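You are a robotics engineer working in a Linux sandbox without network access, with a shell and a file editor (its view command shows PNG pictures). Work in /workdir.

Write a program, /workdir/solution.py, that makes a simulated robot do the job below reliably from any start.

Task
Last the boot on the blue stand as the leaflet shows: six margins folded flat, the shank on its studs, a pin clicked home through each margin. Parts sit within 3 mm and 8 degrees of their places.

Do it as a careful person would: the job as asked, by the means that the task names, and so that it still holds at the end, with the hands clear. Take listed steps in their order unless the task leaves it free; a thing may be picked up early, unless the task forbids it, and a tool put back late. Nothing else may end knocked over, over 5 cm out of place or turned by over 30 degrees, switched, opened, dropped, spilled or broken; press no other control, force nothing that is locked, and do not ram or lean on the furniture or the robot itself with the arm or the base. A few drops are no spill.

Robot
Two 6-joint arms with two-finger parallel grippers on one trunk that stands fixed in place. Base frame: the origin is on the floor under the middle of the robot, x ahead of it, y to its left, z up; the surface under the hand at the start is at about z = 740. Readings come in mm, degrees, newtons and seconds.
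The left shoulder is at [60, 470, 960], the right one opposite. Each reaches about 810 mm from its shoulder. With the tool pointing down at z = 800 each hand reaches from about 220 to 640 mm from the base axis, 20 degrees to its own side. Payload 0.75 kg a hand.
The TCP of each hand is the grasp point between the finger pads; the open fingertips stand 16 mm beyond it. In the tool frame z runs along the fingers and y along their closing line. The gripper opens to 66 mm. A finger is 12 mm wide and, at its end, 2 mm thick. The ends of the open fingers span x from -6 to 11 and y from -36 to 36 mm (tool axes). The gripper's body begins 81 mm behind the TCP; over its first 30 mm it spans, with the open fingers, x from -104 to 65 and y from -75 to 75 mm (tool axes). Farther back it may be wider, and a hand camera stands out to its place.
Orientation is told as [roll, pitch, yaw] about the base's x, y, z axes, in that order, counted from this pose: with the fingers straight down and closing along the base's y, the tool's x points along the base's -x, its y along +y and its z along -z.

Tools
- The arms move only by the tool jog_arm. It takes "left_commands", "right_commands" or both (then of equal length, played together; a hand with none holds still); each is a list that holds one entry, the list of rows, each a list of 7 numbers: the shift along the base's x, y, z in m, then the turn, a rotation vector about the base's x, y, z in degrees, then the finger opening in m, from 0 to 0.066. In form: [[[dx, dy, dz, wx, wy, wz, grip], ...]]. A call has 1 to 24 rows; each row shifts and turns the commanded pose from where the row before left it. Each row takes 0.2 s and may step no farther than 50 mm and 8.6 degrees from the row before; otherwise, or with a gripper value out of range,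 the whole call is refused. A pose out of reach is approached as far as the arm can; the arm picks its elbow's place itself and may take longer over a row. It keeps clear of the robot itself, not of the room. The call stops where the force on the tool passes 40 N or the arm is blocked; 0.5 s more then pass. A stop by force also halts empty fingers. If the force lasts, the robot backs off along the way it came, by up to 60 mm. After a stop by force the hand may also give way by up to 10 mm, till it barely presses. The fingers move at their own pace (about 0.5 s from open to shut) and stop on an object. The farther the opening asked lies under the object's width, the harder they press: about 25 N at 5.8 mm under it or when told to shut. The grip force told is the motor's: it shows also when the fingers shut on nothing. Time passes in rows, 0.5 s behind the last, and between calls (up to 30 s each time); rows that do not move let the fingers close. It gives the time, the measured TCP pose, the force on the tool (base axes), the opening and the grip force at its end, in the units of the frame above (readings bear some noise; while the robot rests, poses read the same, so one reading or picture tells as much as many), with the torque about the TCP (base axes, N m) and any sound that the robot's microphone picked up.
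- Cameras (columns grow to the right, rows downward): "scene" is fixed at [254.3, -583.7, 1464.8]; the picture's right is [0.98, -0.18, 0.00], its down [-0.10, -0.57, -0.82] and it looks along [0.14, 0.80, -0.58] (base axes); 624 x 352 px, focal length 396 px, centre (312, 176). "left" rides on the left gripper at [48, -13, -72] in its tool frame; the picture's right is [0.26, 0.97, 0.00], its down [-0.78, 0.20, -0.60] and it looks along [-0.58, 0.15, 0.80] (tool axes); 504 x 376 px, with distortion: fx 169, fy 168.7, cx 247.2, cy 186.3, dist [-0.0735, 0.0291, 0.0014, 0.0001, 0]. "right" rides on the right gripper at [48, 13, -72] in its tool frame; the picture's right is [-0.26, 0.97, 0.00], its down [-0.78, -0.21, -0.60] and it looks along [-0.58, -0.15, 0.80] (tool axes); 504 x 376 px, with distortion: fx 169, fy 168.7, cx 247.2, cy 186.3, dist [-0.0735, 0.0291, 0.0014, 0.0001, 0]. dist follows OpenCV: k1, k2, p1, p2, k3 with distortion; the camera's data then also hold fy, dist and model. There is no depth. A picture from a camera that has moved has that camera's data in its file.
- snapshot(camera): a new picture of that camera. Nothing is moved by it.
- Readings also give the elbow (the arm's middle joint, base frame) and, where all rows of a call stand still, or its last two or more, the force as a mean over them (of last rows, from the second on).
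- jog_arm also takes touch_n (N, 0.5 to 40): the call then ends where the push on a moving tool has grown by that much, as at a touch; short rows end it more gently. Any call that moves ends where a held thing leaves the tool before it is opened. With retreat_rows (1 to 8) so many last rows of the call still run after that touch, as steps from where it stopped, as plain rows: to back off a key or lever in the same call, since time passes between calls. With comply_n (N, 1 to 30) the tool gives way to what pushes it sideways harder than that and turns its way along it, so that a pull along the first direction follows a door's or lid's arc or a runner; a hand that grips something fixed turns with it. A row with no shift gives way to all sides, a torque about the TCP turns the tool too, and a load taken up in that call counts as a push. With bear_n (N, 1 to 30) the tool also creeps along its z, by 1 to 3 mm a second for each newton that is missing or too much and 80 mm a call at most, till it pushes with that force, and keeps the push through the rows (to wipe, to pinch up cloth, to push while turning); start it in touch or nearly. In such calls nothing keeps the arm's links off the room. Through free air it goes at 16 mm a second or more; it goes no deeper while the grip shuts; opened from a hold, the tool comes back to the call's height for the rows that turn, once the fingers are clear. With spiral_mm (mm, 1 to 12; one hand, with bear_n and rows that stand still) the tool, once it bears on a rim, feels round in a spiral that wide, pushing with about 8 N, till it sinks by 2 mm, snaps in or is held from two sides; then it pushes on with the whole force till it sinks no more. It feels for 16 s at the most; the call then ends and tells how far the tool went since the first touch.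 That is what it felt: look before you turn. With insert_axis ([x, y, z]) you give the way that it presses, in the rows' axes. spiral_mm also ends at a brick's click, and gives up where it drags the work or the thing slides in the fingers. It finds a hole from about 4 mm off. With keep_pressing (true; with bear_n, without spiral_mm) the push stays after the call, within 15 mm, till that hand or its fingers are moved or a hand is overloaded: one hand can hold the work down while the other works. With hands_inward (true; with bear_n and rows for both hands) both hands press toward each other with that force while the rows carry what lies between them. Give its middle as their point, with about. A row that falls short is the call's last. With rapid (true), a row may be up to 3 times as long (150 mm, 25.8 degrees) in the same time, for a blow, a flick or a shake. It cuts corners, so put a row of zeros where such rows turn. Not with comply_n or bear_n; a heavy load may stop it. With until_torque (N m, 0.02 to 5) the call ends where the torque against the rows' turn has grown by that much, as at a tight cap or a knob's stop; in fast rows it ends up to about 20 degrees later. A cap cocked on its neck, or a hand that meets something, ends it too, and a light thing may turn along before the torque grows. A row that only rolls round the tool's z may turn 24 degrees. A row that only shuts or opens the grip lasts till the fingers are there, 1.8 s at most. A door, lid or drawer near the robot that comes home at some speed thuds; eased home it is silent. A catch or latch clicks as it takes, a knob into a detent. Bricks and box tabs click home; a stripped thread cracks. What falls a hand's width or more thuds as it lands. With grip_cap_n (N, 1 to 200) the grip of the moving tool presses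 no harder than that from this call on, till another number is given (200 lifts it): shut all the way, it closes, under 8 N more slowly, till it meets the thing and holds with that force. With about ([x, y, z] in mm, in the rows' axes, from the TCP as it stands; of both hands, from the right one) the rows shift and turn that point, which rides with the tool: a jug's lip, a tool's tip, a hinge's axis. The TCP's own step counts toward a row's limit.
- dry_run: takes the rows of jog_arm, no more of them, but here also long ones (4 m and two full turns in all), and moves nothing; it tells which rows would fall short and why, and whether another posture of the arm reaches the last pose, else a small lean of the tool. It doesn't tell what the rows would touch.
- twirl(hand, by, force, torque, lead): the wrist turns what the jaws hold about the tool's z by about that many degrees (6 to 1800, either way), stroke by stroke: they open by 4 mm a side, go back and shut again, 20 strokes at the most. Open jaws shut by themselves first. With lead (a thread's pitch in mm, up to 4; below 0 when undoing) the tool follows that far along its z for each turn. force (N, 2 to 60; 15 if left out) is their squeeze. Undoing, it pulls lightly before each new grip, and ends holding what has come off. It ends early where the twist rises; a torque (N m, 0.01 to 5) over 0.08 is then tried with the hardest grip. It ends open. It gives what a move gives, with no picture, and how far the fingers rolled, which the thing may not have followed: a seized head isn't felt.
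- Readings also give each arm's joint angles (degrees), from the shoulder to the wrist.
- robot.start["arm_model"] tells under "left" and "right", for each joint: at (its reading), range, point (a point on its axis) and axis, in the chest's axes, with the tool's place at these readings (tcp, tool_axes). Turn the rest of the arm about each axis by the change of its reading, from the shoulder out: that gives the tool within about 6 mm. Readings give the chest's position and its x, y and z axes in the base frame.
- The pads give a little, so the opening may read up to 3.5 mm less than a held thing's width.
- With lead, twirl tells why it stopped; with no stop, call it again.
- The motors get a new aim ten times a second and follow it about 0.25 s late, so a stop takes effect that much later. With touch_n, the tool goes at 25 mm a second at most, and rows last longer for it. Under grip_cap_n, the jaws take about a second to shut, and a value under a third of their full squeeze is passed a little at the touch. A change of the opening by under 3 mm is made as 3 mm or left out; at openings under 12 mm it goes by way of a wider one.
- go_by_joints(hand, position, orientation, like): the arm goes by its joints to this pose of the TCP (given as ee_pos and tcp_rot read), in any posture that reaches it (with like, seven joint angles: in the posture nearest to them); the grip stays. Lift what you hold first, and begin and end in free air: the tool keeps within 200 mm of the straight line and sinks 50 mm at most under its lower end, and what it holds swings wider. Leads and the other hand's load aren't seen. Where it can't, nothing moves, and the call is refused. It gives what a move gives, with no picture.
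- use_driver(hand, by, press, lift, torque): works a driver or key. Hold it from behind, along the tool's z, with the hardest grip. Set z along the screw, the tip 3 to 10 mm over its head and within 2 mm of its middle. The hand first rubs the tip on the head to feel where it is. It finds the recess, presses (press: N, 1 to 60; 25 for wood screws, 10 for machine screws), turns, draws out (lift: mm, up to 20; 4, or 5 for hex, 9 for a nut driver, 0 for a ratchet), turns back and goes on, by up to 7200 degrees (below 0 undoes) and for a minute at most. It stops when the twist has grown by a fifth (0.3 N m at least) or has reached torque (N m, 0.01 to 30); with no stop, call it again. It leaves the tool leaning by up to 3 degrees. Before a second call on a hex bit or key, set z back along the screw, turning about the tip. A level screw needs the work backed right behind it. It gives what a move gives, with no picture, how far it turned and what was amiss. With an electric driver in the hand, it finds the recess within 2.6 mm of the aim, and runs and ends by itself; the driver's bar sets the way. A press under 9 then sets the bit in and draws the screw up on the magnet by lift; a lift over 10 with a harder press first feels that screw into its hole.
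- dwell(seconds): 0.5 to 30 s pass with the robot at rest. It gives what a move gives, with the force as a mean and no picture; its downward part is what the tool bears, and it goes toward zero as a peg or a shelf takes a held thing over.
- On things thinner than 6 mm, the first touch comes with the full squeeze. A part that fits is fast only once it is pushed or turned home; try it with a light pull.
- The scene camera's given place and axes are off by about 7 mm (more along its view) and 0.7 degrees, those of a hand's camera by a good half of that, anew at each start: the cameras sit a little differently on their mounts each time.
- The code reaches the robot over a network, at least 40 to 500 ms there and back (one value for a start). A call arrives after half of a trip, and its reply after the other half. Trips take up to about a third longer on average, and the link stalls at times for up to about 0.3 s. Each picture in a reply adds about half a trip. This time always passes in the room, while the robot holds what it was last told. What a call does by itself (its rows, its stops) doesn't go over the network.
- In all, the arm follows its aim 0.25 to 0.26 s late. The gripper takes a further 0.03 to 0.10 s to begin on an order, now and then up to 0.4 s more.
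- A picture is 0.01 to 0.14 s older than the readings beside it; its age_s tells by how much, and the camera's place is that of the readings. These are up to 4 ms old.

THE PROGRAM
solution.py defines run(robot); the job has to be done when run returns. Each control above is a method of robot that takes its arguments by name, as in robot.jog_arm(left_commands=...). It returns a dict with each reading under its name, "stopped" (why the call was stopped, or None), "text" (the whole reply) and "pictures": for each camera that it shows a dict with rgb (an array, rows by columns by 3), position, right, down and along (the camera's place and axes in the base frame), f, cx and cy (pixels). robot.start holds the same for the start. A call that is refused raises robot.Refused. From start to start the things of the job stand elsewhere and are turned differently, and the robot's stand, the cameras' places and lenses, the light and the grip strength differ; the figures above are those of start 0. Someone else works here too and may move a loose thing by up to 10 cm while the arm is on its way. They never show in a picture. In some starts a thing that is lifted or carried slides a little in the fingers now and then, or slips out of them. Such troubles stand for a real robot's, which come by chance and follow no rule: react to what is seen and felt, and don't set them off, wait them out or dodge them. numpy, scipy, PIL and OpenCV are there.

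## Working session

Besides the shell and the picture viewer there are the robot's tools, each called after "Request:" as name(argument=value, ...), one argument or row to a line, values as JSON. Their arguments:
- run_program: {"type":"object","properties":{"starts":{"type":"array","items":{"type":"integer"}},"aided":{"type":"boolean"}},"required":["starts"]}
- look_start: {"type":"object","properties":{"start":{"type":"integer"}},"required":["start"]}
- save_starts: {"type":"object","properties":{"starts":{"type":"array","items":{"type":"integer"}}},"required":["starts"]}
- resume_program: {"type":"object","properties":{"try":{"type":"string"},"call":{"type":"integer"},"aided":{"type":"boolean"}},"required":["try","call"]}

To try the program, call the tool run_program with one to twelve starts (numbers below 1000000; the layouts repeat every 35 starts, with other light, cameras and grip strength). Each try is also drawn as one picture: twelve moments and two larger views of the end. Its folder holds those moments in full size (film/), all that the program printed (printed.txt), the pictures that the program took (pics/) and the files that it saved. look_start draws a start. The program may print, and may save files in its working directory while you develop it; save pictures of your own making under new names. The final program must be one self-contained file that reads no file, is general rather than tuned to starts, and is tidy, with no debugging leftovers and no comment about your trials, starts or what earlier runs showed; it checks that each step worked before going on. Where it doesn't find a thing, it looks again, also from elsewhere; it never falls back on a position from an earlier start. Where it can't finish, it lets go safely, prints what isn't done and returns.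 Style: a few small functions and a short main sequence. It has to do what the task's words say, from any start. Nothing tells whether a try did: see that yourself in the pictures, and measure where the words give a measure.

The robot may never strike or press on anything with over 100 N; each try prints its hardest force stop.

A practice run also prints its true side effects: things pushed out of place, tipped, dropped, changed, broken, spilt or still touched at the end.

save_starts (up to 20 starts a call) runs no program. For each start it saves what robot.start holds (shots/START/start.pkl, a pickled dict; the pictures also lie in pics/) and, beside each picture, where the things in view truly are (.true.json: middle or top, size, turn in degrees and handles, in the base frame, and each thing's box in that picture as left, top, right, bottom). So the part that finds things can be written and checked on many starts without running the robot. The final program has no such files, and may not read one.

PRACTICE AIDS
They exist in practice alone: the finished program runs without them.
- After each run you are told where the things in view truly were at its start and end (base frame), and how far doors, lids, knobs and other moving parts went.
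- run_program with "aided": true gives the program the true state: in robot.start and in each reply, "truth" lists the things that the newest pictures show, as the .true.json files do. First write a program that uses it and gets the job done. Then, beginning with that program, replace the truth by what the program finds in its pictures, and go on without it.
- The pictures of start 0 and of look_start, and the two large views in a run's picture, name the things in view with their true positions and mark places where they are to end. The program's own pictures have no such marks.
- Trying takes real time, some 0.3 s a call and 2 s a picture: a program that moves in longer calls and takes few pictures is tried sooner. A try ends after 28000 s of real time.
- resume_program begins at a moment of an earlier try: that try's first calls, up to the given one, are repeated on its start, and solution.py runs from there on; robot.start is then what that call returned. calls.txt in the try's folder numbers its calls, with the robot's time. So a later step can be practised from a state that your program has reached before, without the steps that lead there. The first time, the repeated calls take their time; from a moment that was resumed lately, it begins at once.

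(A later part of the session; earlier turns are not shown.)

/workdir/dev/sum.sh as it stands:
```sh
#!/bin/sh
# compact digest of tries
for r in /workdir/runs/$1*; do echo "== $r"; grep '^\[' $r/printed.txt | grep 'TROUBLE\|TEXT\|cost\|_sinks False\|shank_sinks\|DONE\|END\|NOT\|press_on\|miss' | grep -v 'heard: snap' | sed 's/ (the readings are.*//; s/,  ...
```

```bash
cd /workdir && cat src/p5_find.py src/p6_handle.py
```

```text
# ---------------------------------------------------------------- finding the parts

# Places on the table, told from the boot, with the hand's heading and tilt for a wide look at them.
OVERVIEWS = {'left': [(100, -90, -80, 20), (-120, 80, -40, 0), (-120, -60, -10, 0), (-130, -200, -70, 0), (20, -300, -40, 20),
                      (-60, -370, -10, 20)],
             'right': [(-110, -380, 10, 0), (40, -340, 40, 15), (-100, -220, 70, 10), (90, -200, 70, 30)]}
RIMS = np.array([[x, 5.7 * np.cos(a * RAD), 5.7 * np.sin(a * RAD)] for x in (-9.6, 9.6) for a in range(0, 360, 15)])
SPOKES = np.array([rz(a)[:2, 0] for a in range(0, 360, 20)]).T


def overviews(arm, room):
    swing = np.sin(np.array([1.3, 2.2, 4.1]) * room.rounds)
    for x, y, heading, tilt in OVERVIEWS[arm.side]:
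        target = room.boot([x + 30 * swing[0], y + 50 * swing[1], TABLE - SOLE])
        yield look(arm, room, target, 290, held_like(heading + 25 * swing[2], tilt), 35)


def loose_pins(room, views):
    """The places of the pins that are in no hole of the boot, the surest first."""
    def loose(at):
        x, y, _ = room.boot.inverse()(at)
        return -240 < x < 240 and -560 < y < 260 and all(norm(at - room.boot(DOTS[k] + 13 * UP)) > 10 for k in room.pinned)
    return [at for at in triangulate(views) if loose(at)][:6 - len(room.pinned)]


def blob_at(view, point, within):
    """The red patch nearest to the line of sight to a pin, in a list of one or none."""
    camera = view.camera()

    def miss(blob):
        return norm(np.cross(point - camera.at, unit(camera.axes @ blob.ray)))
    return sorted((blob for blob in red_blobs(view) if miss(blob) < within and pin_sized(blob, point)), key=miss)[:1]


def outline_miss(blob, pin):
    """How a patch differs from the outline of this pin's head: by a shift at a depth of 1, and in shape, in pixels."""
    miss = (blob.outline @ SPOKES).max(0) - (blob.view.flat(pin(RIMS)) @ SPOKES).max(0)
    shift = SPOKES @ miss * 2 / len(miss)
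    return shift, (miss - shift @ SPOKES - 0.9 * miss.mean()) * blob.view.lens[0, 0]


def fit_pin(blobs, at):
    """The pose of the pin's head that fits these patches best, and how many pixels it misses their shape by."""
    def pose(x):
        return Pose(x[:3], rz(x[3]) @ ry(x[4]))

    def misses(x):
        shifts, shapes = zip(*(outline_miss(blob, pose(x)) for blob in blobs))
        return np.r_[np.ravel(shapes), np.ravel(shifts) * 250, (x[:3] - at) / 20, np.sin(2 * x[4] * RAD) * 2]
    fit = min((optimize.least_squares(misses, np.r_[at, start], loss='soft_l1', f_scale=0.5, x_scale=[1, 1, 1, 5, 5], ftol=1e-4,
                                      max_nfev=30) for start in ((0, 0), (45, 0), (90, 0), (135, 0), (0, 85))), key=lambda fit: fit.cost)
    pin = pose(fit.x)
    if abs(pin.axes[2, 0]) < 0.15:
        pin = pose(fit.x * [1, 1, 1, 1, 0])
    return pin, np.abs(fit.fun[:len(blobs) * SPOKES.shape[1]]).mean()


def shaft(view, pin):
    """How plainly a thin bright or dark line stands out from the head along its first axis."""
    sight = unit(pin.at - view.camera().at)
    away = pin.axes[:, 0] @ sight
    hidden = 11.5 + 6 * max(away, 0) / np.sqrt(1.001 - away ** 2)
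    if hidden > 17 or away < -0.75:
        return 0.
    line = pin(np.outer(np.linspace(hidden, 19, 8), [1, 0, 0]))
    strip = view.colours(line + np.arange(-4, 4.1, 0.5)[:, None, None] * unit(np.cross(pin.axes[:, 0], sight)))
    shade = np.log(strip.mean((1, 2)) + 20)
    steps_up = np.array([shade[5:-5] - shade[:-10], shade[5:-5] - shade[10:]])
    return max(0., steps_up.min(0).max(), (-steps_up).min(0).max())


def spot_pin(view, pin, axes):
    """The pin's pose as this one picture corrects it, along the first two of these axes."""
    plane = Pose(pin.at, axes)
    eye, rims = plane.inverse()(view.camera().at), (plane.inverse() * pin)(RIMS)
    shadow = (rims + (rims - eye) * rims[:, 2:] / (eye[2] - rims[:, 2:]))[:, 1::-1]
    pattern = cv2.fillConvexPoly(np.zeros((241, 241), np.float32), cv2.convexHull(np.int32(4 * shadow + 120.5)), 1)
    pattern -= cv2.blur(pattern, (21, 21))
    colours = view.colours(plane(level_grid(ORIGIN, (38, 38), 0.25)))
    red = (redness(colours) / (colours[..., 0] + 20)).clip(0, 0.6)
    _, score, _, (column, row) = cv2.minMaxLoc(cv2.matchTemplate(red, pattern, cv2.TM_CCORR))
    if score < 0.03 * np.abs(pattern).sum() or min(row, column, 64 - row, 64 - column) < 2:
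        raise Trouble('the pin is not where it was')
    return Pose(plane([row / 4 - 8, column / 4 - 8, 0]), pin.axes)


def nearer_arm(room, at):
    """The arm that gets the easier close look at a place; the left one if there is little in it."""
    return min(room.arms, key=lambda arm: viewpoint(arm, room, at, 115, from_above(at, []), 15)[0] + 2 * (arm is room.right))


def locate_pin(room, at):
    """Look at a pin from near till its pose is plain, and which end is its point."""
    arm, views, blobs = nearer_arm(room, at), [], []
    for _ in range(5):
        views.append(look(arm, room, at, 115, from_above(at, views), 15))
        blobs += blob_at(views[-1], at, 12)
        if len(views) - len(blobs) > 1:
            break
        if len(blobs) > 1:
            pin, miss = fit_pin(blobs, at)
            ways = [pin, pin * Pose(ORIGIN, rz(180))]
            ahead, behind = (sum(shaft(blob.view, way) for blob in blobs) + 0.2 * (way.axes[2, 0] < -0.8) for way in ways)
            if miss < 1 and abs(ahead - behind) > 0.12 / (len(blobs) - 1) + 0.3 * min(ahead, behind):
                return ways[int(behind > ahead)]
    raise Trouble('a pin is not plain to see')


def edge_field(views, plane, half, cell):
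    """The edges that these pictures show on a plane (strength by cos and sin of twice their angle), and the tint."""
    grid, total, weights = plane(level_grid(ORIGIN, half, cell)), 0, 1e-12
    for view in views:
        image = np.sqrt(view.colours(grid))
        slope = ((cv2.Sobel(image, -1, 0, 1) + 1j * cv2.Sobel(image, -1, 1, 0)) ** 2).sum(2) / (8 * cell) ** 2
        edge = slope / (np.abs(slope) + 0.25 * np.sqrt(np.abs(slope)) + 1e-9)
        lit = cv2.blur(image.max(2), (int(20 / cell) | 1,) * 2).clip(0, 10)
        weight = (lit ** 6 / norm(grid - view.camera().at) ** 3)[..., None]
        total = total + weight * np.dstack([edge.real, edge.imag, np.ptp(image, axis=2) / (image.max(2) + 1)])
        weights = weights + weight
    return np.float32(total / (weights + 0.002))


def shank_score(field, cell):
    """How plainly a shank shows at each cell of an edge field, lying along its rows' direction."""
    def mean(layer, x, y, length, width):
        blurred = cv2.blur(layer, (int(width / cell) | 1, int(length / cell) | 1))
        return cv2.warpAffine(blurred, np.float32([[1, 0, -y / cell], [0, 1, -x / cell]]), blurred.shape[::-1])
    crosswise, tint = field
    sides = [-mean(crosswise, x, y, 40, 0) for x in (-22, 22) for y in (-6.5, 6.5)]
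    caps = [mean(crosswise, x, 0, 0, 7) for x in (-47.6, 47.6)]
    holes = [mean(crosswise, x, 0, 0, 2) for x in (-35.6, -31.4, 31.4, 35.6)]
    beyond = [-mean(crosswise, x, y, 8, 0) for x in (-55, 55) for y in (-6.5, 6.5)]
    score = np.mean(sides, 0) + np.min(sides, 0) + np.mean(caps, 0) + np.mean(holes, 0) - np.mean(beyond, 0).clip(0)
    return score * (1 - 3 * mean(tint, 0, 0, 84, 8)).clip(0)


def best_shank(views, plane, reach, cell, rises=(0,), spins=(0,)):
    """The score and the pose of the likeliest shank within reach of a plane's middle, at these heights and turns."""
    half, options = cell * np.ceil((norm(np.array(reach)) + 64) / cell), []
    places = level_grid(ORIGIN, (half, half), cell)
    for rise in rises:
        field = edge_field(views, plane.moved(rise * UP), (half, half), cell)
        for spin in spins:
            spun = places @ rz(spin).T
            turned = cv2.remap(field, *np.float32((spun[..., 1::-1] + half) / cell).transpose(2, 0, 1), cv2.INTER_LINEAR)
            score = shank_score((turned[..., :2] @ np.float32(rz(2 * spin)[:2, 0]), turned[..., 2]), cell)
            score *= (np.abs(spun[..., :2]) <= reach).all(2)
            options.append((score.max(), plane.moved(rise * UP) * Pose(spun.reshape(-1, 3)[score.argmax()], rz(spin))))
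    return max(options, key=lambda option: option[0])


def spot_shank(view, shank, axes):
    score, seen = best_shank([view], Pose(shank.at, axes), (9, 4), 0.5)
    if score < 0.6:
        raise Trouble('the shank is not where it was')
    return seen


def locate_shank(room, shank):
    """Look at the shank from near, for its exact pose."""
    arm, views = nearer_arm(room, shank.at), []
    for _ in range(2):
        views.append(look(arm, room, shank.at, 125, from_above(shank.at, views), 15))
    _, shank = best_shank(views, shank, (15, 15), 1., range(-4, 5, 2), range(-12, 13, 2))
    score, shank = best_shank(views, shank, (3, 3), 0.5, range(-2, 3), np.arange(-2, 2.1, 0.5))
    if score < 1.1:
        raise Trouble('the shank is not plain to see')
    return shank


def boot_views(room):
    for heading, tilt in ((-80, 5), (-10, 10), (-45, 35)):
        yield look(room.left, room, room.boot([0, 5, 0]), 140, held_like(heading, tilt), 15)


def survey(room, views):
    """Note where the loose pins lie, and the shank unless it is seated: on its rails, the table or the sole."""
    room.pins = loose_pins(room, views)
    if not room.seated:
        places = [([0, -130, RAILS - SOLE], (200, 330)), ([0, -130, TABLE + 2 - SOLE], (200, 360)), ([0, 0, 5], (30, 70))]
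        score, room.shank = max((best_shank(views, Pose(room.boot(at), np.eye(3)), reach, 2., spins=range(-177, 0, 6))
                                 for at, reach in places), key=lambda option: option[0])
        if score > 0.7 and abs(room.shank.at[2] - RAILS) < 1:
            room.block = room.shank


def look_round(room):
    """Survey the table anew, from other places than the last time."""
    survey(room, [*boot_views(room), *overviews(room.left, room), *overviews(room.right, room)])
# ---------------------------------------------------------------- handling the parts

# rest: how high its middle lies over what bears it; bite: how far the fingertips reach below that; width: the least
# opening of a sound grip; ends: its outermost points; grips: the hand's headings against it and its tilts; ready: the
# grips to set it with.
Kind = namedtuple('Kind', 'name rest bite width ends grips ready grip_cost locate spot berths')
SEAT = np.array([0.35, 19.1, 2.])        # the shank's middle on its studs, told like the boot's boxes
HOVER = 30 * UP                          # where the hand pauses over a grip
HOME = 13.                               # the height of a pin head's middle over the insole once it has clicked


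def lean(held):
    """The angle from the tool's x to a held part's axis, towards the tool's z."""
    return bearing(held.axes[::2, 0])


def level_tilt(held):
    """The hand's tilt at which a held part is level."""
    return (80 - lean(held)) % 180 - 80


def pin_berths(room, held):
    """The tool poses that have the held pin home in the next hole."""
    home = room.boot(DOTS[next_hole(room)] + HOME * UP)
    if not 28 < lean(held) < 66:
        return []
    return [placed(held.at, home, attitude(heading, 90 - lean(held))) for heading in range(-90, 91, 15)]


def shank_berths(room, held):
    """The tool poses that have the held shank on its studs; none if the fingertips would meet the insole first."""
    yaw = bearing(room.boot.axes @ (DOTS[8] - DOTS[7]))
    tools = [placed(held.at, room.boot(SEAT), attitude(yaw + half, level_tilt(held))) for half in (0, 180)]
    return [tool for tool in tools if tool(corner(tool))[2] > SOLE - 2.5]


def next_hole(room):
    return next(k for k in (3, 4, 5, 0, 1, 2) if k not in room.pinned)


def pin_grip_cost(pin, slant, tilt):
    return ((tilt - 12) / 45) ** 2 + min(12 * slant ** 2, 4) + 6 * (slant > 0.5)


def shank_grip_cost(shank, slant, tilt):
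    """Off its rails, slanted fingers ride up over the shank's thin edge."""
    return ((tilt - 12) / 12) ** 2 + (25 if abs(shank.at[2] - RAILS) < 6 else 200) * slant ** 2


PIN = Kind('pin', 6., 5., 7., np.array([[-10, 0, 0], [22, 0, 0]]),
           list(product((0, 12, 25, 45, 80, 100, 135, 155, 168), (0, 180), range(-35, 56, 10))), [(180, -35)],
           pin_grip_cost, lambda room, pin: locate_pin(room, pin.at), spot_pin, pin_berths)
SHANK = Kind('shank', 2., 3.5, 9.5, np.array([[-48, 0, 0], [48, 0, 0]]),
             list(product((0, 15, 30, 150, 165), (0, 180), range(-10, 41, 5))), [(0, 15), (180, 15)],
             shank_grip_cost, locate_shank, spot_shank, shank_berths)


def upright(part):
    return abs(part.axes[2, 0]) > 0.8


def grip_pose(kind, part, skew, tilt):
    """The tool pose for a grip at this angle to a part: by its sides or, at about a right angle, by its ends."""
    depth = (kind.bite + 2 * upright(part) - TIP_EDGE[0] * abs(np.sin(tilt * RAD))) / np.cos(tilt * RAD)
    endwise = abs(np.sin(skew * RAD) * part.axes[:2, 0] @ part.axes[:2, 0]) > 0.8
    return placed(TIP - depth * UP, part(kind.ends.mean(0) * endwise), attitude(bearing(part.axes[:, 0]) + skew, tilt))


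def gape(tool, part):
    """How far the fingers open for a grip."""
    return np.clip(10 + 38 * abs(part.axes[:, 0] @ tool.axes[:, 1]), 26, 44)


def in_hand(tool, part):
    """A part's pose in the tool frame once the pads have centred and squared it, unless they hold it by its ends."""
    local = tool.inverse() * part
    return local if abs(local.axes[1, 0]) > 0.9 else Pose(local.at * [1, 0, 1], ry(-bearing(local.axes[::2, 0])))


def easiest_berth(room, kind, held):
    distance = room.obstacles()
    return min(((strain(room.left, tool.moved(7 * UP), distance, 20), tool) for tool in kind.berths(room, held)),
               key=lambda option: option[0], default=(np.inf, None))


def grip_options(room, kind, part):
    """Cost, arm, tool pose, and whether the part can be set from that grip without being laid down again."""
    distance = room.obstacles(but=part.at)
    grips = product(range(0, 180, 15), (0, 180), (-35, 35, 45, 55)) if upright(part) else kind.grips
    for (skew, half, tilt), arm in product(grips, room.arms):
        tool = grip_pose(kind, part, skew + half, tilt)
        opening = gape(tool, part)
        cost = strain(arm, tool.moved(UP), distance, opening) / 2
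        if cost < np.inf:
            cost += (strain(arm, tool.moved(UP), distance, opening - 14) + strain(arm, tool.moved(HOVER), distance, opening)) / 2
            cost += kind.grip_cost(part, abs(part.axes[:, 0] @ tool.axes[:, 1]), tilt)
            cost += sum(6 for bad in room.mishaps if norm(bad.at - tool.at) < 20 and norm(rotvec(bad.axes @ tool.axes.T)) < 18)
            cost += 2 * upright(part) * (1 - unit(tool.axes[:2, 2]) @ unit((part.at - arm.shoulder)[:2]))
            held = in_hand(tool, part)
            yield cost + 8 + (max(0, -35 - level_tilt(held), level_tilt(held) - 55) / 4) ** 2, arm, tool, False
            if arm is room.left and opening < 28:
                yield cost + easiest_berth(room, kind, held)[0] / 2, arm, tool, True


def check_hold(arm):
    if arm.width < arm.kind.width:
        raise Trouble('the %s has slipped' % arm.kind.name)


def look_at_hold(arm):
    """Make sure that the part is still in the fingers, and see how far along it has slid."""
    check_hold(arm)
    part = arm.tool * arm.held
    slide = part.inverse()(arm.kind.spot(arm.snap(), part, part.axes).at)[0]
    arm.held = arm.held.moved(slide * arm.held.axes[:, 0])


def hold_block(arm, room, pin):
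    """Press the block down with the shut fingers, near a pin and clear of the other hand."""
    distance, spots = room.obstacles(arm=room.other(arm)), room.block(level_grid(np.array([0, -84, 2]), (40, 20), 10.))
    tools = [placed(TIP, at, attitude(*hold)) for at in spots.reshape(-1, 3) if 25 < norm(at - pin) < 65
             for hold in product(range(-100, 101, 20), range(15, 66, 10))]
    _, tool = cheapest(((strain(arm, tool, distance, 0) + strain(arm, tool.moved(HOVER), distance, 0) + norm(tool(TIP) - pin) / 10, tool)
                        for tool in tools), 'the %s hand does not reach the block' % arm.side)
    arm.opening = 0.
    drive(arm, room, tool.moved(HOVER))
    arm.glide(tool.moved(3 * UP))
    if abs(arm.touch(corner(tool)) - RAILS) > 6:
        raise Trouble('the block is not where it was')
    arm.press(-24 * UP, corner(tool))


def pull_out(arm, room, pin):
    """Grip a pin that stands in the held-down block and pull steadily; let go if it stays. Gives its new pose."""
    hold_block(room.other(arm), room, pin.at)
    arm.grip(0)
    held = arm.tool.inverse() * pin
    for force in np.linspace(10, 24, 24):
        arm.press(force * UP, held.at)
        arm.send([], hold=20)
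        if arm.tool(held.at)[2] > pin.at[2] + 14:
            break
    else:
        let_go(arm)
    room.other(arm).rise(15)
    return arm.tool * held


def take(arm, room, kind, part, tool):
    """Pick a part up after a last look at it; off the rails the fingertips feel for its height. False for a poor grip."""
    room.mishaps.append(tool)
    arm.opening = gape(tool, part)
    travel(arm, room, tool.moved(HOVER))
    seen = kind.spot(arm.snap(), part, rz(bearing(part.axes[:, 0])))
    tool, tip = tool.moved(seen.at - part.at), corner(tool)
    arm.glide(tool.moved(10 * UP))
    arm.settle(tool.moved(10 * UP))
    arm.glide(tool.moved(UP), step=3, touching=True)
    if abs(seen.at[2] - RAILS) > 6 and abs(seen.axes[2, 0]) < 0.1:
        seen = Pose(np.r_[seen.at[:2], arm.touch(tip) + kind.rest], seen.axes)
        arm.press(-2 * UP, tip, ahead=0.)
    else:
        arm.settle(tool, within=0.6)
    if upright(seen) and seen.at[2] > RAILS and seen.axes[2, 0] < 0:
        seen = pull_out(arm, room, seen)
    elif arm.tool(tip)[2] < tool(tip)[2] + 3.5:
        arm.grip(0)
    if arm.opening or arm.width < kind.width:
        arm.grip(gape(tool, part))
        arm.glide(arm.tool.moved(HOVER), step=8)
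        return False
    arm.kind, arm.held = kind, in_hand(arm.tool, seen)
    room.pins = [pin for pin in room.pins if norm(pin - part.at) > 14]
    arm.glide(arm.tool.moved(HOVER), step=8)
    check_hold(arm)
    room.mishaps.pop()
    return True


def let_go(arm, play=15):
    arm.relax()
    arm.grip(arm.width + play)
    arm.held = None
    arm.glide(arm.tool.moved(HOVER), step=8)


def laying_options(arm, room):
    """Cost and tool pose for laying the held part on a free spot where the left hand gets a good grip."""
    distance, kind, held = room.obstacles(), arm.kind, arm.held
    around = level_grid(kind.ends.mean(0), (kind.ends[1, 0] - kind.ends.mean(0)[0] + 26, 28), 14.).reshape(-1, 3)
    for x, y, heading in product(range(-150, 51, 33), range(-410, 81, 35), range(-180, 180, 20)):
        spot = room.boot([x, y, TABLE - SOLE + kind.rest])
        tool = placed(held.at, spot, attitude(heading, np.clip(level_tilt(held), -38, 58)))
        part = Pose(spot, rz(bearing(tool.axes @ held.axes[:, 0])))
        if max(stretch(arm, tool), stretch(room.left, tool) - 130) < 590 and distance(part(around)).min() > kind.rest - 0.1:
            onward = min(strain(room.left, grip_pose(kind, part, *grip).moved(UP), distance, 26) for grip in kind.ready)
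            aside = max(room.overhang(end) for end in part(around)) / 10 + ((y + 150) / 200) ** 2
            yield onward + aside + strain(arm, tool.moved(2 * UP), distance, 26), tool


def lay_down(arm, room):
    """Lay the held part on the table. Gives its pose there."""
    _, tool = cheapest(laying_options(arm, room), 'there is no free spot on the table')
    travel(arm, room, tool.moved(HOVER))
    arm.glide(tool.moved(3 * UP))
    arm.touch(TIP, 4.)
    at = arm.tool * arm.held
    part = Pose(np.r_[at.at[:2], TABLE + arm.kind.rest], rz(bearing(at.axes[:, 0])))
    let_go(arm)
    if arm.kind is PIN:
        room.pins.append(part.at)
    return part


def fetch(room, kind, part):
    """Get a part into the left hand so that it can be set, by way of the table if need be."""
    for _ in range(5):
        part = kind.locate(room, part)
        _, arm, tool, ready = cheapest(grip_options(room, kind, part), 'no hand gets a grip on the %s' % kind.name)
        if take(arm, room, kind, part, tool):
            if ready and arm.width < 15 and easiest_berth(room, kind, arm.held)[0] < np.inf:
                return
            part = lay_down(arm, room)
    raise Trouble('the left hand gets no good grip on the %s' % kind.name)
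```

```bash
cd /workdir && cat src/p7_job.py; cat src/dbg.py src/t2.py
```

```text
# ---------------------------------------------------------------- the steps of the job

HINGES = np.array([[-40.3, -53, 2], [-35.5, 0, 2], [-31, 53, 2], [39.3, -53, 2], [35.8, 0, 2], [31.6, 53, 2]])


def shut_fingers_over(room, places):
    """Bring the left hand's shut fingers over the first of these places. Gives tool axes that suit them all."""
    arm, distance = room.left, room.obstacles(but=places[-1])
    _, axes = cheapest(((sum(strain(arm, placed(TIP, at + 28 * UP, attitude(heading, tilt)), distance, 0) for at in places)
                         + ((tilt - 12) / 12) ** 2 + (heading / 60) ** 2, attitude(heading, tilt))
                        for heading, tilt in product(range(-90, 46, 15), range(5, 36, 10))), 'the left hand does not reach the sole')
    over = placed(TIP, places[0] + 28 * UP, axes)
    if arm.opening == 0 and norm(arm.tool.at - over.at) < 130 and norm(rotvec(arm.tool.axes @ axes.T)) < 20:
        arm.glide(over, step=15)
    else:
        travel(arm, room, over)
        arm.grip(0)
    arm.settle(over, within=1.5)
    return axes


def fold(room, k):
    """Sweep a margin over with the shut fingers and press it down. True if it then lies low."""
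    arm, inward = room.left, np.array([-np.sign(HINGES[k, 0]), 0, 0])
    outside, over, down = (room.boot(HINGES[k] + ahead * inward + height * UP) for ahead, height in ((-15, 10), (6, 10), (12, 5)))
    axes = shut_fingers_over(room, [outside, down])
    tip = corner(arm.tool)
    arm.glide(placed(TIP, outside, axes), step=4)
    arm.glide(placed(TIP, over, axes), step=4, touching=True)
    arm.glide(placed(tip, down, axes), step=4, touching=True)
    arm.touch(tip)
    arm.press(-14 * UP, tip)
    height = arm.tool(tip)[2] - SOLE
    arm.rise(36)
    return height < 5


def covered(room, view, k):
    """Whether a margin covers the white insole to both sides of its hole."""
    grey = view.colours(room.boot(np.array([[DOTS[k] + [0, y, 2] for y in (-12, -8, 8, 12)],
                                            [[x, y, 0] for x in (-8, 8) for y in (-88, -80)]]))).mean(2)
    return np.median(grey[0]) < 0.6 * np.median(grey[1])


def fold_side(room, margins):
    for _ in range(3):
        low = [fold(room, k) for k in margins]
        view = look(room.left, room, room.boot([0, -10, 0]), 150, held_like(-80, 10), 15)
        margins = [k for k, flat in zip(margins, low) if not (flat and covered(room, view, k))]
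        if not margins:
            return
    raise Trouble('a margin will not lie flat')


def seek(room, clear, sinks):
    """Carry the held part to its berth and set it down from this height, at the likeliest spot left, till it sinks."""
    arm = room.left
    _, berth = easiest_berth(room, arm.kind, arm.held)
    home, drift = berth(arm.held.at), np.zeros(3)
    spots = level_grid(ORIGIN, (10, 5), 0.5).reshape(-1, 3)
    odds = (1 + norm(spots / [3.5, 2, 1]) ** 2) ** -2.5
    spots = spots @ rz(bearing(berth.axes[:, 1]) - 90).T
    travel(arm, room, berth.moved((clear + 20) * UP))
    for count in range(20):
        if count % 4 == 0:
            look_at_hold(arm)
        point = arm.held(arm.kind.ends[1] * (arm.kind is PIN))
        hole = placed(arm.held.at, home, berth.axes)(point)
        spot = spots[((norm(spots[:, None] - spots) < 1.6) @ odds).argmax()]
        over = placed(point, hole + spot - drift + (clear + 2) * UP, berth.axes)
        arm.glide(over.moved(UP), step=4)
        arm.settle(over, point, 0.7)
        if norm(arm.tool(point) - over(point)) > 5:
            raise Trouble('the %s is held up over its place' % arm.kind.name)
        arm.glide(placed(point, over(point) - 5 * UP, arm.tool.axes), step=2, touching=True)
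        if sinks(arm, point, hole[2]):
            return
        landed = (arm.tool(point) - hole) * [1, 1, 0]
        odds, drift = odds * (1 - 0.9 * np.exp(-(norm(spots - landed) / 1.8) ** 4)), drift + (landed - spot).clip(-2, 2) / 2
        arm.rise(7)
        check_hold(arm)
    raise Trouble('the %s does not go in' % arm.kind.name)


def shank_sinks(arm, point, seat):
    return arm.touch(point, 5.) - seat < 3.3


def pin_sinks(arm, point, home):
    """Push harder and harder for as long as the pin is deeper than its point could be beside the hole."""
    for force in (6, 9, 12, 15, 18, 21, 24, 27):
        arm.press(-force * UP, point)
        if arm.clicked:
            arm.press(-min(force, 21) * UP, point)
            return True
        if arm.tool(point)[2] - home > (9.8 if force < 10 else 7):
            return False
    return True


def press_on(room, at, force):
    """Press with the shut fingers on something whose top is at this place, till it clicks or bears that force."""
    arm = room.left
    axes = shut_fingers_over(room, [at])
    arm.glide(placed(TIP, at + 7 * UP, axes))
    arm.settle(placed(TIP, at + 7 * UP, axes))
    arm.touch(TIP)
    for push in range(10, force + 1, 3):
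        arm.press(-push * UP, TIP)
        if arm.clicked or arm.stopped:
            break
    arm.rise()


def studs_show(room, view):
    """Whether the brass of both studs shows."""
    patches = [view.colours(level_grid(room.boot(stud + 2 * UP), (1.5, 1.5), 0.5)) for stud in DOTS[7:]]
    return all(((patch[..., :2].mean(2) - patch[..., 2]) / (patch.mean(2) + 30)).max() > 0.2 for patch in patches)


def set_shank(room):
    fetch(room, SHANK, room.shank)
    seek(room, 7, shank_sinks)
    let_go(room.left, 7)
    press_on(room, room.boot(SEAT + 3 * UP), 10)
    views = list(boot_views(room))
    seat = Pose(room.boot(SEAT), room.boot.axes @ rz(-90))
    score, seen = best_shank(views, seat, (8, 8), 0.5, range(8), range(-6, 7, 2))
    if score < 1 or norm(seen.at - seat.at) > 4 or not any(studs_show(room, view) for view in views):
        raise Trouble('the shank is not on its studs')
    room.seated = True


def set_pin(room):
    if not room.pins:
        raise Trouble('no more pins are to be seen')
    at = min(room.pins, key=lambda pin: (sum(norm(pin - tried) < 15 for tried in room.tried), pin[0]))
    room.tried.append(at)
    fetch(room, PIN, Pose(at, np.eye(3)))
    clicks = room.left.clicks
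    seek(room, 11.5, pin_sinks)
    hole = next_hole(room)
    let_go(room.left)
    if room.left.clicks == clicks:
        press_on(room, room.boot(DOTS[hole] + (HOME + 14) * UP), 28)
    if room.left.clicks == clicks:
        raise Trouble('a pin has not clicked')
    room.pinned.append(hole)


def inspect(room):
    """Look at the finished work, and press again on a pin that stands high."""
    seen = triangulate(list(boot_views(room)))
    for hole in room.pinned:
        home = room.boot(DOTS[hole] + HOME * UP)
        pin = min(seen, key=lambda at: norm(at - home), default=ORIGIN)
        if norm(pin - home) > 12:
            print('the pin in hole %d has clicked, but the last look does not show it' % (hole + 1))
        elif pin[2] - home[2] > 2.5:
            press_on(room, home + 12 * UP, 22)


def prepare(room):
    survey(room, calibrate(room))


def free_hands(room):
    """Lay down whatever is held and take the hands away."""
    for arm in room.arms:
        arm.relax()
        if joints_for(arm.shoulder, arm.tool.moved(HOVER)) is not None:
            arm.glide(arm.tool.moved(HOVER))
    for arm in room.arms:
        if arm.held:
            lay_down(arm, room)
        park(arm, room)


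def persist(step, room, *details, attempts=8):
    """Do a step; when it goes wrong, free the hands, look round and begin it again."""
    for attempt in range(1, attempts + 1):
        try:
            if attempt > 1:
                room.rounds += 1
                free_hands(room)
                if room.shank:
                    look_round(room)
            return step(room, *details)
        except Trouble as trouble:
            print('%s, attempt %d: %s' % (step.__name__, attempt, trouble))
            if attempt == attempts:
                raise


def left_to_do(room):
    return ['folding the margins'] * (not room.folded) + ['the shank'] * (not room.seated) + ['%d pins' % (6 - len(room.pinned))]


def run(robot):
    room = Room(robot)
    try:
        persist(prepare, room, attempts=3)
        persist(fold_side, room, [0, 1, 2])
        persist(fold_side, room, [3, 4, 5])
        room.folded = True
        persist(set_shank, room)
        for _ in range(6):
            persist(set_pin, room)
        inspect(room)
    except (Trouble, robot.Refused) as trouble:
        print('Stopped, as %s. Not done: %s.' % (trouble, ', '.join(left_to_do(room))))
    try:
        free_hands(room)
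    except (Trouble, robot.Refused) as trouble:
        print('The hands are not parked, as %s.' % trouble)
# ---- development harness (not part of the final program)
import pickle, time, signal, traceback, functools
np.set_printoptions(precision=2, suppress=True, linewidth=190)
LOG = dict(views=[], moves=[], notes=[], start=None)
STATE = dict(truth=None, clock=0., calls=0, t0=time.time(), arms={})
def note(*a): print('[%d %.0fs]' % (STATE['calls'], STATE['clock']), *a)
class Spy:
    def __init__(s, robot): s.r = robot; s.start = robot.start; s.Refused = robot.Refused
    def jog_arm(s, **kw):
        r = s.r.jog_arm(**kw); STATE['calls'] += 1; STATE['clock'] = r['clock']; side = list(kw)[0].split('_')[0]
        extra = [k for k in r['text'].split('\n') if k.split(':')[0].split('_')[0].split(' ')[0] not in ('clock', 'left', 'right', 'chest', 'stops') or 'short' in k]
        if extra: note('TEXT', str(extra)[:260])
        STATE['force'] = r[side + '_wrist_force']; STATE['reply'] = r
        return r
    def snapshot(s, camera):
        r = s.r.snapshot(camera=camera); STATE['calls'] += 1; STATE['truth'] = r.get('truth'); STATE['pic'] = r['pictures'][camera]; return r
_read, _snap, _init = Arm.read, Arm.snap, Arm.__init__
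def init(s, robot, side): _init(s, robot, side); STATE['arms'][side] = s
def read(s, r):
    _read(s, r)
    if hasattr(s, 'aim'): LOG['moves'].append(dict(side=s.side, call=STATE['calls'], aim=s.aim.copy(), raw=s.raw.copy(), error=s.error.copy(), force=np.array(r[s.side + '_wrist_force']), torque=np.array(r[s.side + '_wrist_torque']), width=s.width, opening=s.opening, way=s.way.copy()))
def snap(s):
    v = _snap(s); import sys; v.k = len(LOG['views']); f = sys._getframe(1)
    pic = dict(STATE['pic']); pic['rgb'] = cv2.imencode('.png', np.ascontiguousarray(pic['rgb']))[1]
    LOG['views'].append(dict(side=s.side, call=STATE['calls'], raw=s.raw.copy(), error=s.error.copy(), mount=tuple(s.mount), pic=pic, truth=STATE['truth'], width=s.width, by=f.f_code.co_name + '<' + f.f_back.f_code.co_name))
    return v
Arm.read, Arm.snap, Arm.__init__ = read, snap, init
def guard(main):
    def run(robot):
        def bang(*a): raise KeyboardInterrupt('watchdog')
        signal.signal(signal.SIGALRM, bang); signal.alarm(3000)
        LOG['start'] = robot.start.get('truth')
        try: main(Spy(robot))
        except BaseException: print(traceback.format_exc())
        note('END real %.0f s, cpu %.0f s, %d pictures' % (time.time() - STATE['t0'], time.process_time(), len(LOG['views'])))
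        LOG['errors'] = {k: a.error for k, a in STATE['arms'].items()}
        pickle.dump(LOG, open('log.pkl', 'wb')); print(' ' * 1900)
    return run
def traced(name, show):
    f = globals()[name]
    @functools.wraps(f)
    def g(*a, **k):
        try: r = f(*a, **k)
        except Trouble as e:
            if not hasattr(e, 'told'): note('  TROUBLE in', name, e)
            e.told = 1; raise
        t = show(r, *a, **k)
        if t is not None: note(name, t)
        return r
    globals()[name] = g; return g
def ps(p): return '%s y%.0f e%.0f' % (p.at.round(1), bearing(p.axes[:, 0]), np.arcsin(np.clip(p.axes[2, 0], -1, 1)) / RAD)
def truth(word, at):
    T = [t for t in STATE['truth'] or [] if word in t['name']]
    if not T: return ''
    t = min(T, key=lambda t: norm(t['centre'] - at)); return 'TRUE %s y%s t%s' % (t['centre'], t['yaw'], t['tilt'])
def att(t): return 'h%.0f t%.0f' % (bearing(np.cross(t.axes[:, 1], UP)), np.arcsin(np.clip(-t.axes[2, 0], -1, 1)) / RAD)
def vk(): return 'v%d' % (len(LOG['views']) - 1)
traced('calibrate', lambda r, room: '%s %s boot %s' % (room.left.error, room.right.error, ps(room.boot)))
traced('survey', lambda r, room, views: '%s shank %s pins %s' % (vk(), ps(room.shank), np.array(room.pins).round().tolist()))
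traced('fold', lambda r, room, k: None if r else '%d NOT LOW' % k)
traced('covered', lambda r, room, v, k: None if r else '%d NOT COVERED' % k)
traced('fold_side', lambda r, room, m: '%s %s' % (vk(), [t['now'] for t in STATE['truth'] or [] if 'now' in t]))
traced('fit_pin', lambda r, blobs, at: None if r[1] < 0.7 else 'miss %.2f %s' % (r[1], ps(r[0])))
_bs = best_shank
def best_shank(views, *a, **k):
    r = _bs(views, *a, **k); note('  best_shank', len(views), '%.2f' % r[0], ps(r[1])); return r
_sh = shaft
def shaft(v, p): r = _sh(v, p); STATE.setdefault('sh', []).append(round(float(r), 2)); return r
def pop(k): return STATE.pop(k, None)
traced('locate_pin', lambda r, room, at: '%s %s shaft %s %s' % (vk(), ps(r), pop('sh'), truth('lasting pin', r.at)))
traced('locate_shank', lambda r, room, s: '%s %s %s' % (vk(), ps(r), truth('shank', r.at)))
traced('spot_pin', lambda r, v, p, ax: '%s by %s %s' % (vk(), ((r.at - p.at) @ p.axes).round(1), '' if not v.arm.held else 'at %s %s' % (r(np.array([6., 0, 0])).round(1), truth('lasting pin', r.at))))
traced('spot_shank', lambda r, v, p, ax: '%s by %s' % (vk(), ((r.at - p.at) @ p.axes).round(1)))
PIN = PIN._replace(spot=spot_pin); SHANK = SHANK._replace(spot=spot_shank, locate=locate_shank)
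traced('take', lambda r, arm, room, kind, part, tool: 'NOT HELD %s %s' % (arm.side, att(tool)) if not r else '%s %s w%.1f held %s a%.0f %s' % (arm.side, att(tool), arm.width, arm.held.at.round(1), lean(arm.held), truth(kind.name.replace('pin', 'lasting pin'), arm.tool.at)))
traced('lay_down', lambda r, arm, room: '%s %s %s' % (arm.side, att(arm.tool), ps(r)))
traced('cheapest', lambda r, o, t: None if r[0] < 12 else 'cost %.1f (%s)' % (r[0], t))
traced('press_on', lambda r, room, at, f: ' '.join('%d:%.1f' % (f, y - at[2]) for f, y in pop('pr') or []))
traced('studs_show', lambda r, room, v: 'v%d %s' % (v.k, r))
traced('shank_sinks', lambda r, arm, p, z: '%s %.1f at %s' % (r, arm.tool(p)[2] - z, (arm.tool(p) - ROOM[0].boot(SEAT))[:2].round(1)))
_press, _touch = Arm.press, Arm.touch
def press(s, force, point, ahead=0.5): _press(s, force, point, ahead); STATE.setdefault('pr', []).append((round(float(-force[2])), s.tool(point)[2]))
def touch(s, point, force=6.):
    pop('pr'); r = _touch(s, point, force); note('  touch', s.side, [round(float(z), 1) for _, z in pop('pr')]); return r
Arm.press, Arm.touch = press, touch
_ps = pin_sinks
def pin_sinks(arm, p, z):
    pop('pr'); h = ROOM[0].boot(DOTS[next_hole(ROOM[0])]); a = arm.tool(p) - h; r = _ps(arm, p, z)
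    note('pin_sinks', r, att(arm.tool), 'from', a[:2].round(1), 'to', (arm.tool(p) - h)[:2].round(1), ' '.join('%d:%.1f' % (f, y - z) for f, y in pop('pr'))); return r
for n in ('set_pin', 'set_shank', 'look_round', 'free_hands'): traced(n, lambda *a, **k: None)
ROOM = []
_room = Room.__init__
def room_init(s, robot): _room(s, robot); ROOM.append(s)
Room.__init__ = room_init
_tri = triangulate
def triangulate(views):
    r = _tri(views)
    if len(ROOM[0].pinned) == 6: note('final', np.array([ROOM[0].boot.inverse()(p) for p in r if p[2] > 900]).round(1).tolist())
    return r
_run = run
def main(robot):
    _run(robot); room = ROOM[0]; LOG['boot'] = tuple(room.boot)
    note('DONE' if len(room.pinned) == 6 else 'NOT DONE')
run = guard(main)
traced('hold_block', lambda r, arm, room, pin: '%s %s at %s F %s' % (arm.side, att(arm.tool), arm.tool(TIP).round(1), STATE['force']))
traced('pull_out', lambda r, arm, room, pin: '%s %s' % (ps(r), ' '.join('%d:%.1f' % (-f, y - pin.at[2]) for f, y in pop('pr') or [])))
```

```bash
cd /workdir && dev/sum.sh 028 | head -150; cat dev/off.py dev/sh.py dev/dry.py dev/lay.py dev/ed.py
```

```text
== /workdir/runs/028_start72
[179 369s] shank_sinks False 6.2 at [ 1.3 -0.4]
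[186 378s] shank_sinks True 1.1 at [-0.5  2.4]
[201 402s] press_on 10:1.5
[335 671s]   TROUBLE in locate_pin a pin is not plain to see
[568 1140s] cheapest cost 13.2 (the right camera gets no view)
[571 1151s] cheapest cost 17.3 (the right camera gets no view)
[573 1155s]   TROUBLE in cheapest no hand gets a grip on the pin
[595 1200s] cheapest cost 18.0 (the left camera gets no view)
[607 1225s] cheapest cost 13.2 (the right camera gets no view)
[609 1229s] cheapest cost 17.5 (the right camera gets no view)
[612 1239s]   TROUBLE in cheapest no hand gets a grip on the pin
[646 1310s] cheapest cost 13.2 (the right camera gets no view)
[648 1314s] cheapest cost 17.4 (the right camera gets no view)
[651 1324s]   TROUBLE in cheapest no hand gets a grip on the pin
[685 1394s] cheapest cost 13.2 (the right camera gets no view)
[687 1398s] cheapest cost 17.3 (the right camera gets no view)
[690 1408s]   TROUBLE in cheapest no hand gets a grip on the pin
[712 1453s] cheapest cost 18.7 (the left camera gets no view)
[724 1477s] cheapest cost 13.2 (the right camera gets no view)
[726 1481s] cheapest cost 17.4 (the right camera gets no view)
[728 1485s]   TROUBLE in cheapest no hand gets a grip on the pin
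[762 1554s] cheapest cost 13.2 (the right camera gets no view)
[764 1558s] cheapest cost 17.6 (the right camera gets no view)
[767 1568s]   TROUBLE in cheapest no hand gets a grip on the pin
[801 1639s] cheapest cost 13.2 (the right camera gets no view)
[803 1642s] cheapest cost 17.2 (the right camera gets no view)
[805 1646s]   TROUBLE in cheapest no hand gets a grip on the pin
[827 1693s] cheapest cost 17.7 (the left camera gets no view)
[839 1716s] cheapest cost 13.2 (the right camera gets no view)
[841 1720s] cheapest cost 17.6 (the right camera gets no view)
[844 1730s]   TROUBLE in cheapest no hand gets a grip on the pin
[851 1747s] NOT DONE
[851 1747s] END real 1124 s, cpu 47 s, 196 pictures
== /workdir/runs/028_start75
[176 311s] shank_sinks True 0.9 at [-0.5  0.6]
[195 334s] press_on 10:1.7
[569 1018s] DONE
[569 1018s] END real 706 s, cpu 34 s, 81 pictures
== /workdir/runs/028_start76
[47 93s] cheapest cost 17.7 (the right camera gets no view)
[51 99s] cheapest cost 13.6 (the right camera gets no view)
[182 331s] shank_sinks False 6.9 at [1.7 0.5]
[190 340s] shank_sinks False 6.8 at [-0.7 -1.1]
[199 349s] shank_sinks False 6.8 at [0.3 1.3]
[208 359s] shank_sinks True 1.4 at [-0.6 -3. ]
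[227 384s] press_on 10:1.5
[509 918s] cheapest cost 12.5 (the right camera gets no view)
[513 929s] cheapest cost 17.0 (the right camera gets no view)
[516 940s] cheapest cost 17.6 (the right camera gets no view)
[519 952s] cheapest cost 18.4 (the right camera gets no view)
[521 956s] cheapest cost 26.5 (no hand gets a grip on the pin)
[530 968s] TEXT ['right hand out of reach: row 1 (row 1: joint 2 at its end (1 is at the shoulder); short by 8.0 mm and 0.0 degrees)']
[532 971s] take NOT HELD right h63 t55
[532 971s] cheapest cost 12.5 (the right camera gets no view)
[534 974s] cheapest cost 17.0 (the right camera gets no view)
[537 984s] cheapest cost 17.6 (the right camera gets no view)
[540 996s] cheapest cost 19.1 (the right camera gets no view)
[542 1000s] cheapest cost 32.2 (no hand gets a grip on the pin)
[685 1266s] DONE
[685 1266s] END real 852 s, cpu 39 s, 93 pictures
== /workdir/runs/028_start78
[183 350s]   TROUBLE in set_shank the shank has slipped
[255 494s] shank_sinks True 0.9 at [ 0.3 -0.1]
[271 517s] press_on 10:1.5
[385 740s] pin_sinks False h-90 t55 from [ 1.1 -0.7] to [ 1.3 -0.1] 6:7.9 9:7.7 12:7.5
[521 993s] pin_sinks False h-90 t54 from [ 1.2 -0.5] to [ 1.6 -0.2] 6:7.7 9:7.7 12:7.6
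[677 1296s] DONE
[677 1296s] END real 873 s, cpu 41 s, 99 pictures
== /workdir/runs/028_start79
[46 111s] cheapest cost 16.4 (the right camera gets no view)
[132 302s] cheapest cost nan (no hand gets a grip on the shank)
[155 340s]   TROUBLE in cheapest there is no free spot on the table
[159 348s]   TROUBLE in cheapest there is no free spot on the table
[163 356s]   TROUBLE in cheapest there is no free spot on the table
[166 361s]   TROUBLE in cheapest there is no free spot on the table
[169 366s]   TROUBLE in cheapest there is no free spot on the table
[172 372s]   TROUBLE in cheapest there is no free spot on the table
[174 375s]   TROUBLE in cheapest there is no free spot on the table
[176 378s]   TROUBLE in cheapest there is no free spot on the table
[178 381s]   TROUBLE in cheapest there is no free spot on the table
[178 381s] NOT DONE
[178 381s] END real 258 s, cpu 16 s, 32 pictures
== /workdir/runs/028_start81
[182 330s] shank_sinks False 5.7 at [ 1.  -0.9]
[190 339s] shank_sinks False 5.7 at [-1.2 -0.2]
[198 348s] shank_sinks True 0.5 at [-0.4  3.6]
[213 368s] press_on 10:0.5
[224 391s]   TROUBLE in locate_pin a pin is not plain to see
[530 954s] cheapest cost 13.1 (no hand gets a grip on the pin)
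[598 1082s] cheapest cost 19.6 (no hand gets a grip on the pin)
[663 1195s] DONE
[663 1195s] END real 810 s, cpu 37 s, 99 pictures
== /workdir/runs/028_start83
[37 86s]   TROUBLE in calibrate the holes in the insole are not to be seen
[78 180s]   TROUBLE in calibrate the holes in the insole are not to be seen
[120 275s]   TROUBLE in calibrate the holes in the insole are not to be seen
[125 287s] NOT DONE
[125 287s] END real 176 s, cpu 4 s, 54 pictures
== /workdir/runs/028_start85
[146 266s] take NOT HELD left h-74 t25
[178 326s] shank_sinks False 5.6 at [0.9 0.6]
[183 332s] shank_sinks False 6.3 at [-1.4 -3. ]
[192 341s] shank_sinks True 2.3 at [0.2 1.3]
[209 364s] press_on 10:1.2
[430 775s] cheapest cost 15.3 (no hand gets a grip on the pin)
[498 906s] cheapest cost 12.6 (the right camera gets no view)
[501 914s] cheapest cost 13.4 (the right camera gets no view)
[639 1172s] DONE
[639 1172s] END real 786 s, cpu 36 s, 88 pictures
== /workdir/runs/028_start86
[160 325s] shank_sinks False 6.4 at [ 0.8 -0.4]
[166 332s] shank_sinks False 6.0 at [-0.9  2.3]
[172 341s] shank_sinks False 6.1 at [ 0.2 -1.2]
[180 351s] shank_sinks False 6.2 at [0.3 1.6]
[188 361s] shank_sinks False 5.6 at [-1.  -2.1]
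[196 371s] shank_sinks True 2.8 at [-1.2 -0.1]
[211 395s] press_on 10:1.0
[541 1094s] DONE
[541 1094s] END real 746 s, cpu 32 s, 73 pictures
== /workdir/runs/028_start99
[148 271s] shank_sinks True 2.4 at [0.8 0.1]
[161 291s] press_on 10:0.5
[273 511s] TEXT ['stopped in row 1 (left hand): the held thing left the tool; the commanded pose is now the measured one']
[275 513s]   TROUBLE in take the pin has slipped
[333 628s]   TROUBLE in cheapest the right hand does not reach the block
[558 1068s] pin_sinks False h-90 t56 from [-1.2 -0.3] to [-1.2 -0.6] 6:8.3 9:8.0 12:7.9
[588 1108s]   TROUBLE in cheapest the right hand does not reach the block
[687 1316s] DONE
[687 1316s] END real 917 s, cpu 39 s, 120 pictures
# offline helpers: rebuild views from a try's log
import sys,pickle,glob; sys.path.insert(0,'/workdir/src')
from lib import *
import lib
np.set_printoptions(precision=2, suppress=True, linewidth=190)
class FakeArm:
    def __init__(s,side,mount,error): s.side,s.mount,s.error=side,Pose(*mount),np.r_[error,np.zeros(15-len(error))]; s.raw=np.zeros(6)
def load(run,final=True):
    if not run.startswith('runs'): run=glob.glob('/workdir/runs/%s*'%run)[0]
    L=pickle.load(open(run+'/log.pkl','rb')); arms={}; V=[]
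    for k,v in enumerate(L['views']):
        a=arms.setdefault(v['side'],FakeArm(v['side'],v['mount'],L['errors'][v['side']])); a.raw=v['raw']
        p=dict(v['pic']); p['rgb']=cv2.imdecode(p['rgb'],1); w=View(a,p); w.k=k; w.log=v; V.append(w)
    return L,arms,V
def sheet(ims,cols,out='/workdir/v/a.png',scale=1):
    ims=[cv2.resize(np.clip(i,0,255).astype(np.uint8),None,fx=scale,fy=scale,interpolation=cv2.INTER_CUBIC if scale>1 else cv2.INTER_AREA) for i in ims]
    h=max(i.shape[0] for i in ims); w=max(i.shape[1] for i in ims); M=np.zeros((-(-len(ims)//cols)*h,cols*w,3),np.uint8)
    for k,i in enumerate(ims): M[k//cols*h:k//cols*h+i.shape[0],k%cols*w:k%cols*w+i.shape[1]]=i
    cv2.imwrite(out,M[...,::-1])
def tag(v,t=None):
    im=v.rgb.astype(np.uint8).copy(); cv2.putText(im,str(v.k if t is None else t),(4,22),0,.7,(255,255,0),2); return im
from off import *
L,arms,V=load(sys.argv[1])
sheet([tag(V[int(k)]) for k in sys.argv[2:]],3 if len(sys.argv)>6 else 2,scale=1 if len(sys.argv)>6 else 1.4)
# dry run of the planning with a perfect fake robot
from off import *
from lay import layout
import time,json
class Rb: pass
def ghost(n):
    r=Rb(); r.start=pickle.load(open('/workdir/shots/%d/start.pkl'%n,'rb')); room=Room(r); l=layout(n)
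    room.boot=Pose(l['B'].astype(float),np.eye(3)); room.folded=True
    if l['shank']: s=l['shank'][0]; room.shank=room.block=Pose(np.array(s['centre'],float),rz(s['yaw']))
    P=[Pose(np.array(t['centre'],float),rz(t['yaw'])@ry(90-t['tilt']))*Pose(np.array([-6.,0,0]),np.eye(3)) for t in l['pins']]
    room.pins=[p.at for p in P]
    return room,P
def att(t): return 'h%.0f t%.0f' % (bearing(np.cross(t.axes[:, 1], UP)), np.arcsin(np.clip(-t.axes[2, 0], -1, 1)) / RAD)
if __name__=='__main__':
  for n in map(int,sys.argv[1:]):
    room,P=ghost(n); out=[]; t=time.time()
    for kind,p in [(SHANK,room.shank)]*(room.shank is not None)+[(PIN,p) for p in P]:
        try:
            c,arm,tool,ready=cheapest(grip_options(room,kind,p),'none'); s='%s%s %s %.0f'%(arm.side[0],'!' if ready else '',att(tool),c)
            if not ready and len(out)<2:
                arm.kind,arm.held=kind,in_hand(tool,p); c,t2=cheapest(laying_options(arm,room),'nolay'); s+=' lay %s %s %.0f'%((t2*arm.held).at[:2].round(),att(t2),c); arm.held=None
        except Trouble as e: s='%s %s'%(e,p.at.round())
        out.append(s)
    print(n,' | '.join(out),'%.0fs'%(time.time()-t))
import json,glob,numpy as np
def layout(s):
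    T=[]
    for f in sorted(glob.glob('/workdir/shots/%d/pics/*.true.json'%s)):
        for t in json.load(open(f))['things']:
            if not any(u['name']==t['name'] and u['centre']==t['centre'] for u in T): T.append(t)
    g=lambda n:[t for t in T if t['name']==n]
    m=g('near waist margin'); B=np.array(m[0]['pivot'])+[31.7,-27,-2] if m else np.array(g('far waist margin')[0]['pivot'])+[-32.3,-27,-2]
    return dict(B=B,pins=g('red lasting pin'),shank=g('steel shank'),block=g('pin block'),leaf=g('lasting leaflet'),T=T)
if __name__=='__main__':
    for s in range(35):
        l=layout(s); f=lambda ts:' '.join('(%d,%d,%d|%d%s)'%(*t['centre'],t['yaw'],'' if t['tilt'] in(0,90) else ' t%d'%t['tilt']) for t in ts)
        print(s,l['B'][:2].round(),'S',f(l['shank']),'L',[ (np.array(t['centre'])-l['B'])[:2].round().tolist()+[t['yaw']] for t in l['leaf']],'P',f(l['pins']).replace(',746',''))
    print(l['leaf'])
    print(sorted({t['name'] for s in range(35) for t in layout(s)['T']}))
def sub(f,a,b):
    f='/workdir/src/'+f; s=open(f).read(); assert s.count(a)==1,(f,a,s.count(a)); open(f,'w').write(s.replace(a,b))
def func(f,name,new):
    "replace a top-level function"
    import re
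    f='/workdir/src/'+f; s=open(f).read(); m=re.search(r'^def %s\(.*?(?=\n\n\n|\Z)'%name,s,re.S|re.M); assert m,name
    open(f,'w').write(s[:m.start()]+new.strip('\n')+s[m.end():]+('\n\n\n' if m.end()==len(s) else ''))
```

```bash
cd /workdir && ls runs runs/028_start83 && cat runs/028_start83/printed.txt | cut -c1-200 | head -40
```

```text
runs:
002_start1
004_start0
005_start0
005_start1
006_start0
006_start2
007_start0
008_start0
009_start0
010_start0
011_start0
012_start0
013_start0
014_start35
014_start36
014_start37
014_start38
015_start35
015_start38
016_start35
017_start38
017_start45
017_start56
018_start35
018_start38
018_start45
018_start56
019_start19
020_start39
020_start52
020_start60
020_start67
021_start36
021_start49
021_start62
021_start87
022_start42
022_start47
022_start63
022_start64
023_start64
024_start64
025_start64
026_start64
027_start64
028_start72
028_start75
028_start76
028_start78
028_start79
028_start81
028_start83
028_start85
028_start86
028_start99

runs/028_start83:
calls.txt
film
film.png
log.pkl
pics
printed.txt
solution.py
[37 86s]   TROUBLE in calibrate the holes in the insole are not to be seen
prepare, attempt 1: the holes in the insole are not to be seen
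[78 180s]   TROUBLE in calibrate the holes in the insole are not to be seen
prepare, attempt 2: the holes in the insole are not to be seen
[120 275s]   TROUBLE in calibrate the holes in the insole are not to be seen
prepare, attempt 3: the holes in the insole are not to be seen
Stopped, as the holes in the insole are not to be seen. Not done: folding the margins, the shank, 6 pins.
[125 287s] NOT DONE
[125 287s] END real 176 s, cpu 4 s, 54 pictures
                                                                                                                                                                                                        
```

```bash
cd /workdir && python dev/sh.py 028_start83 0 1 2 3 4 5 && cp v/a.png v/b.png
```

```text
(no output)
```

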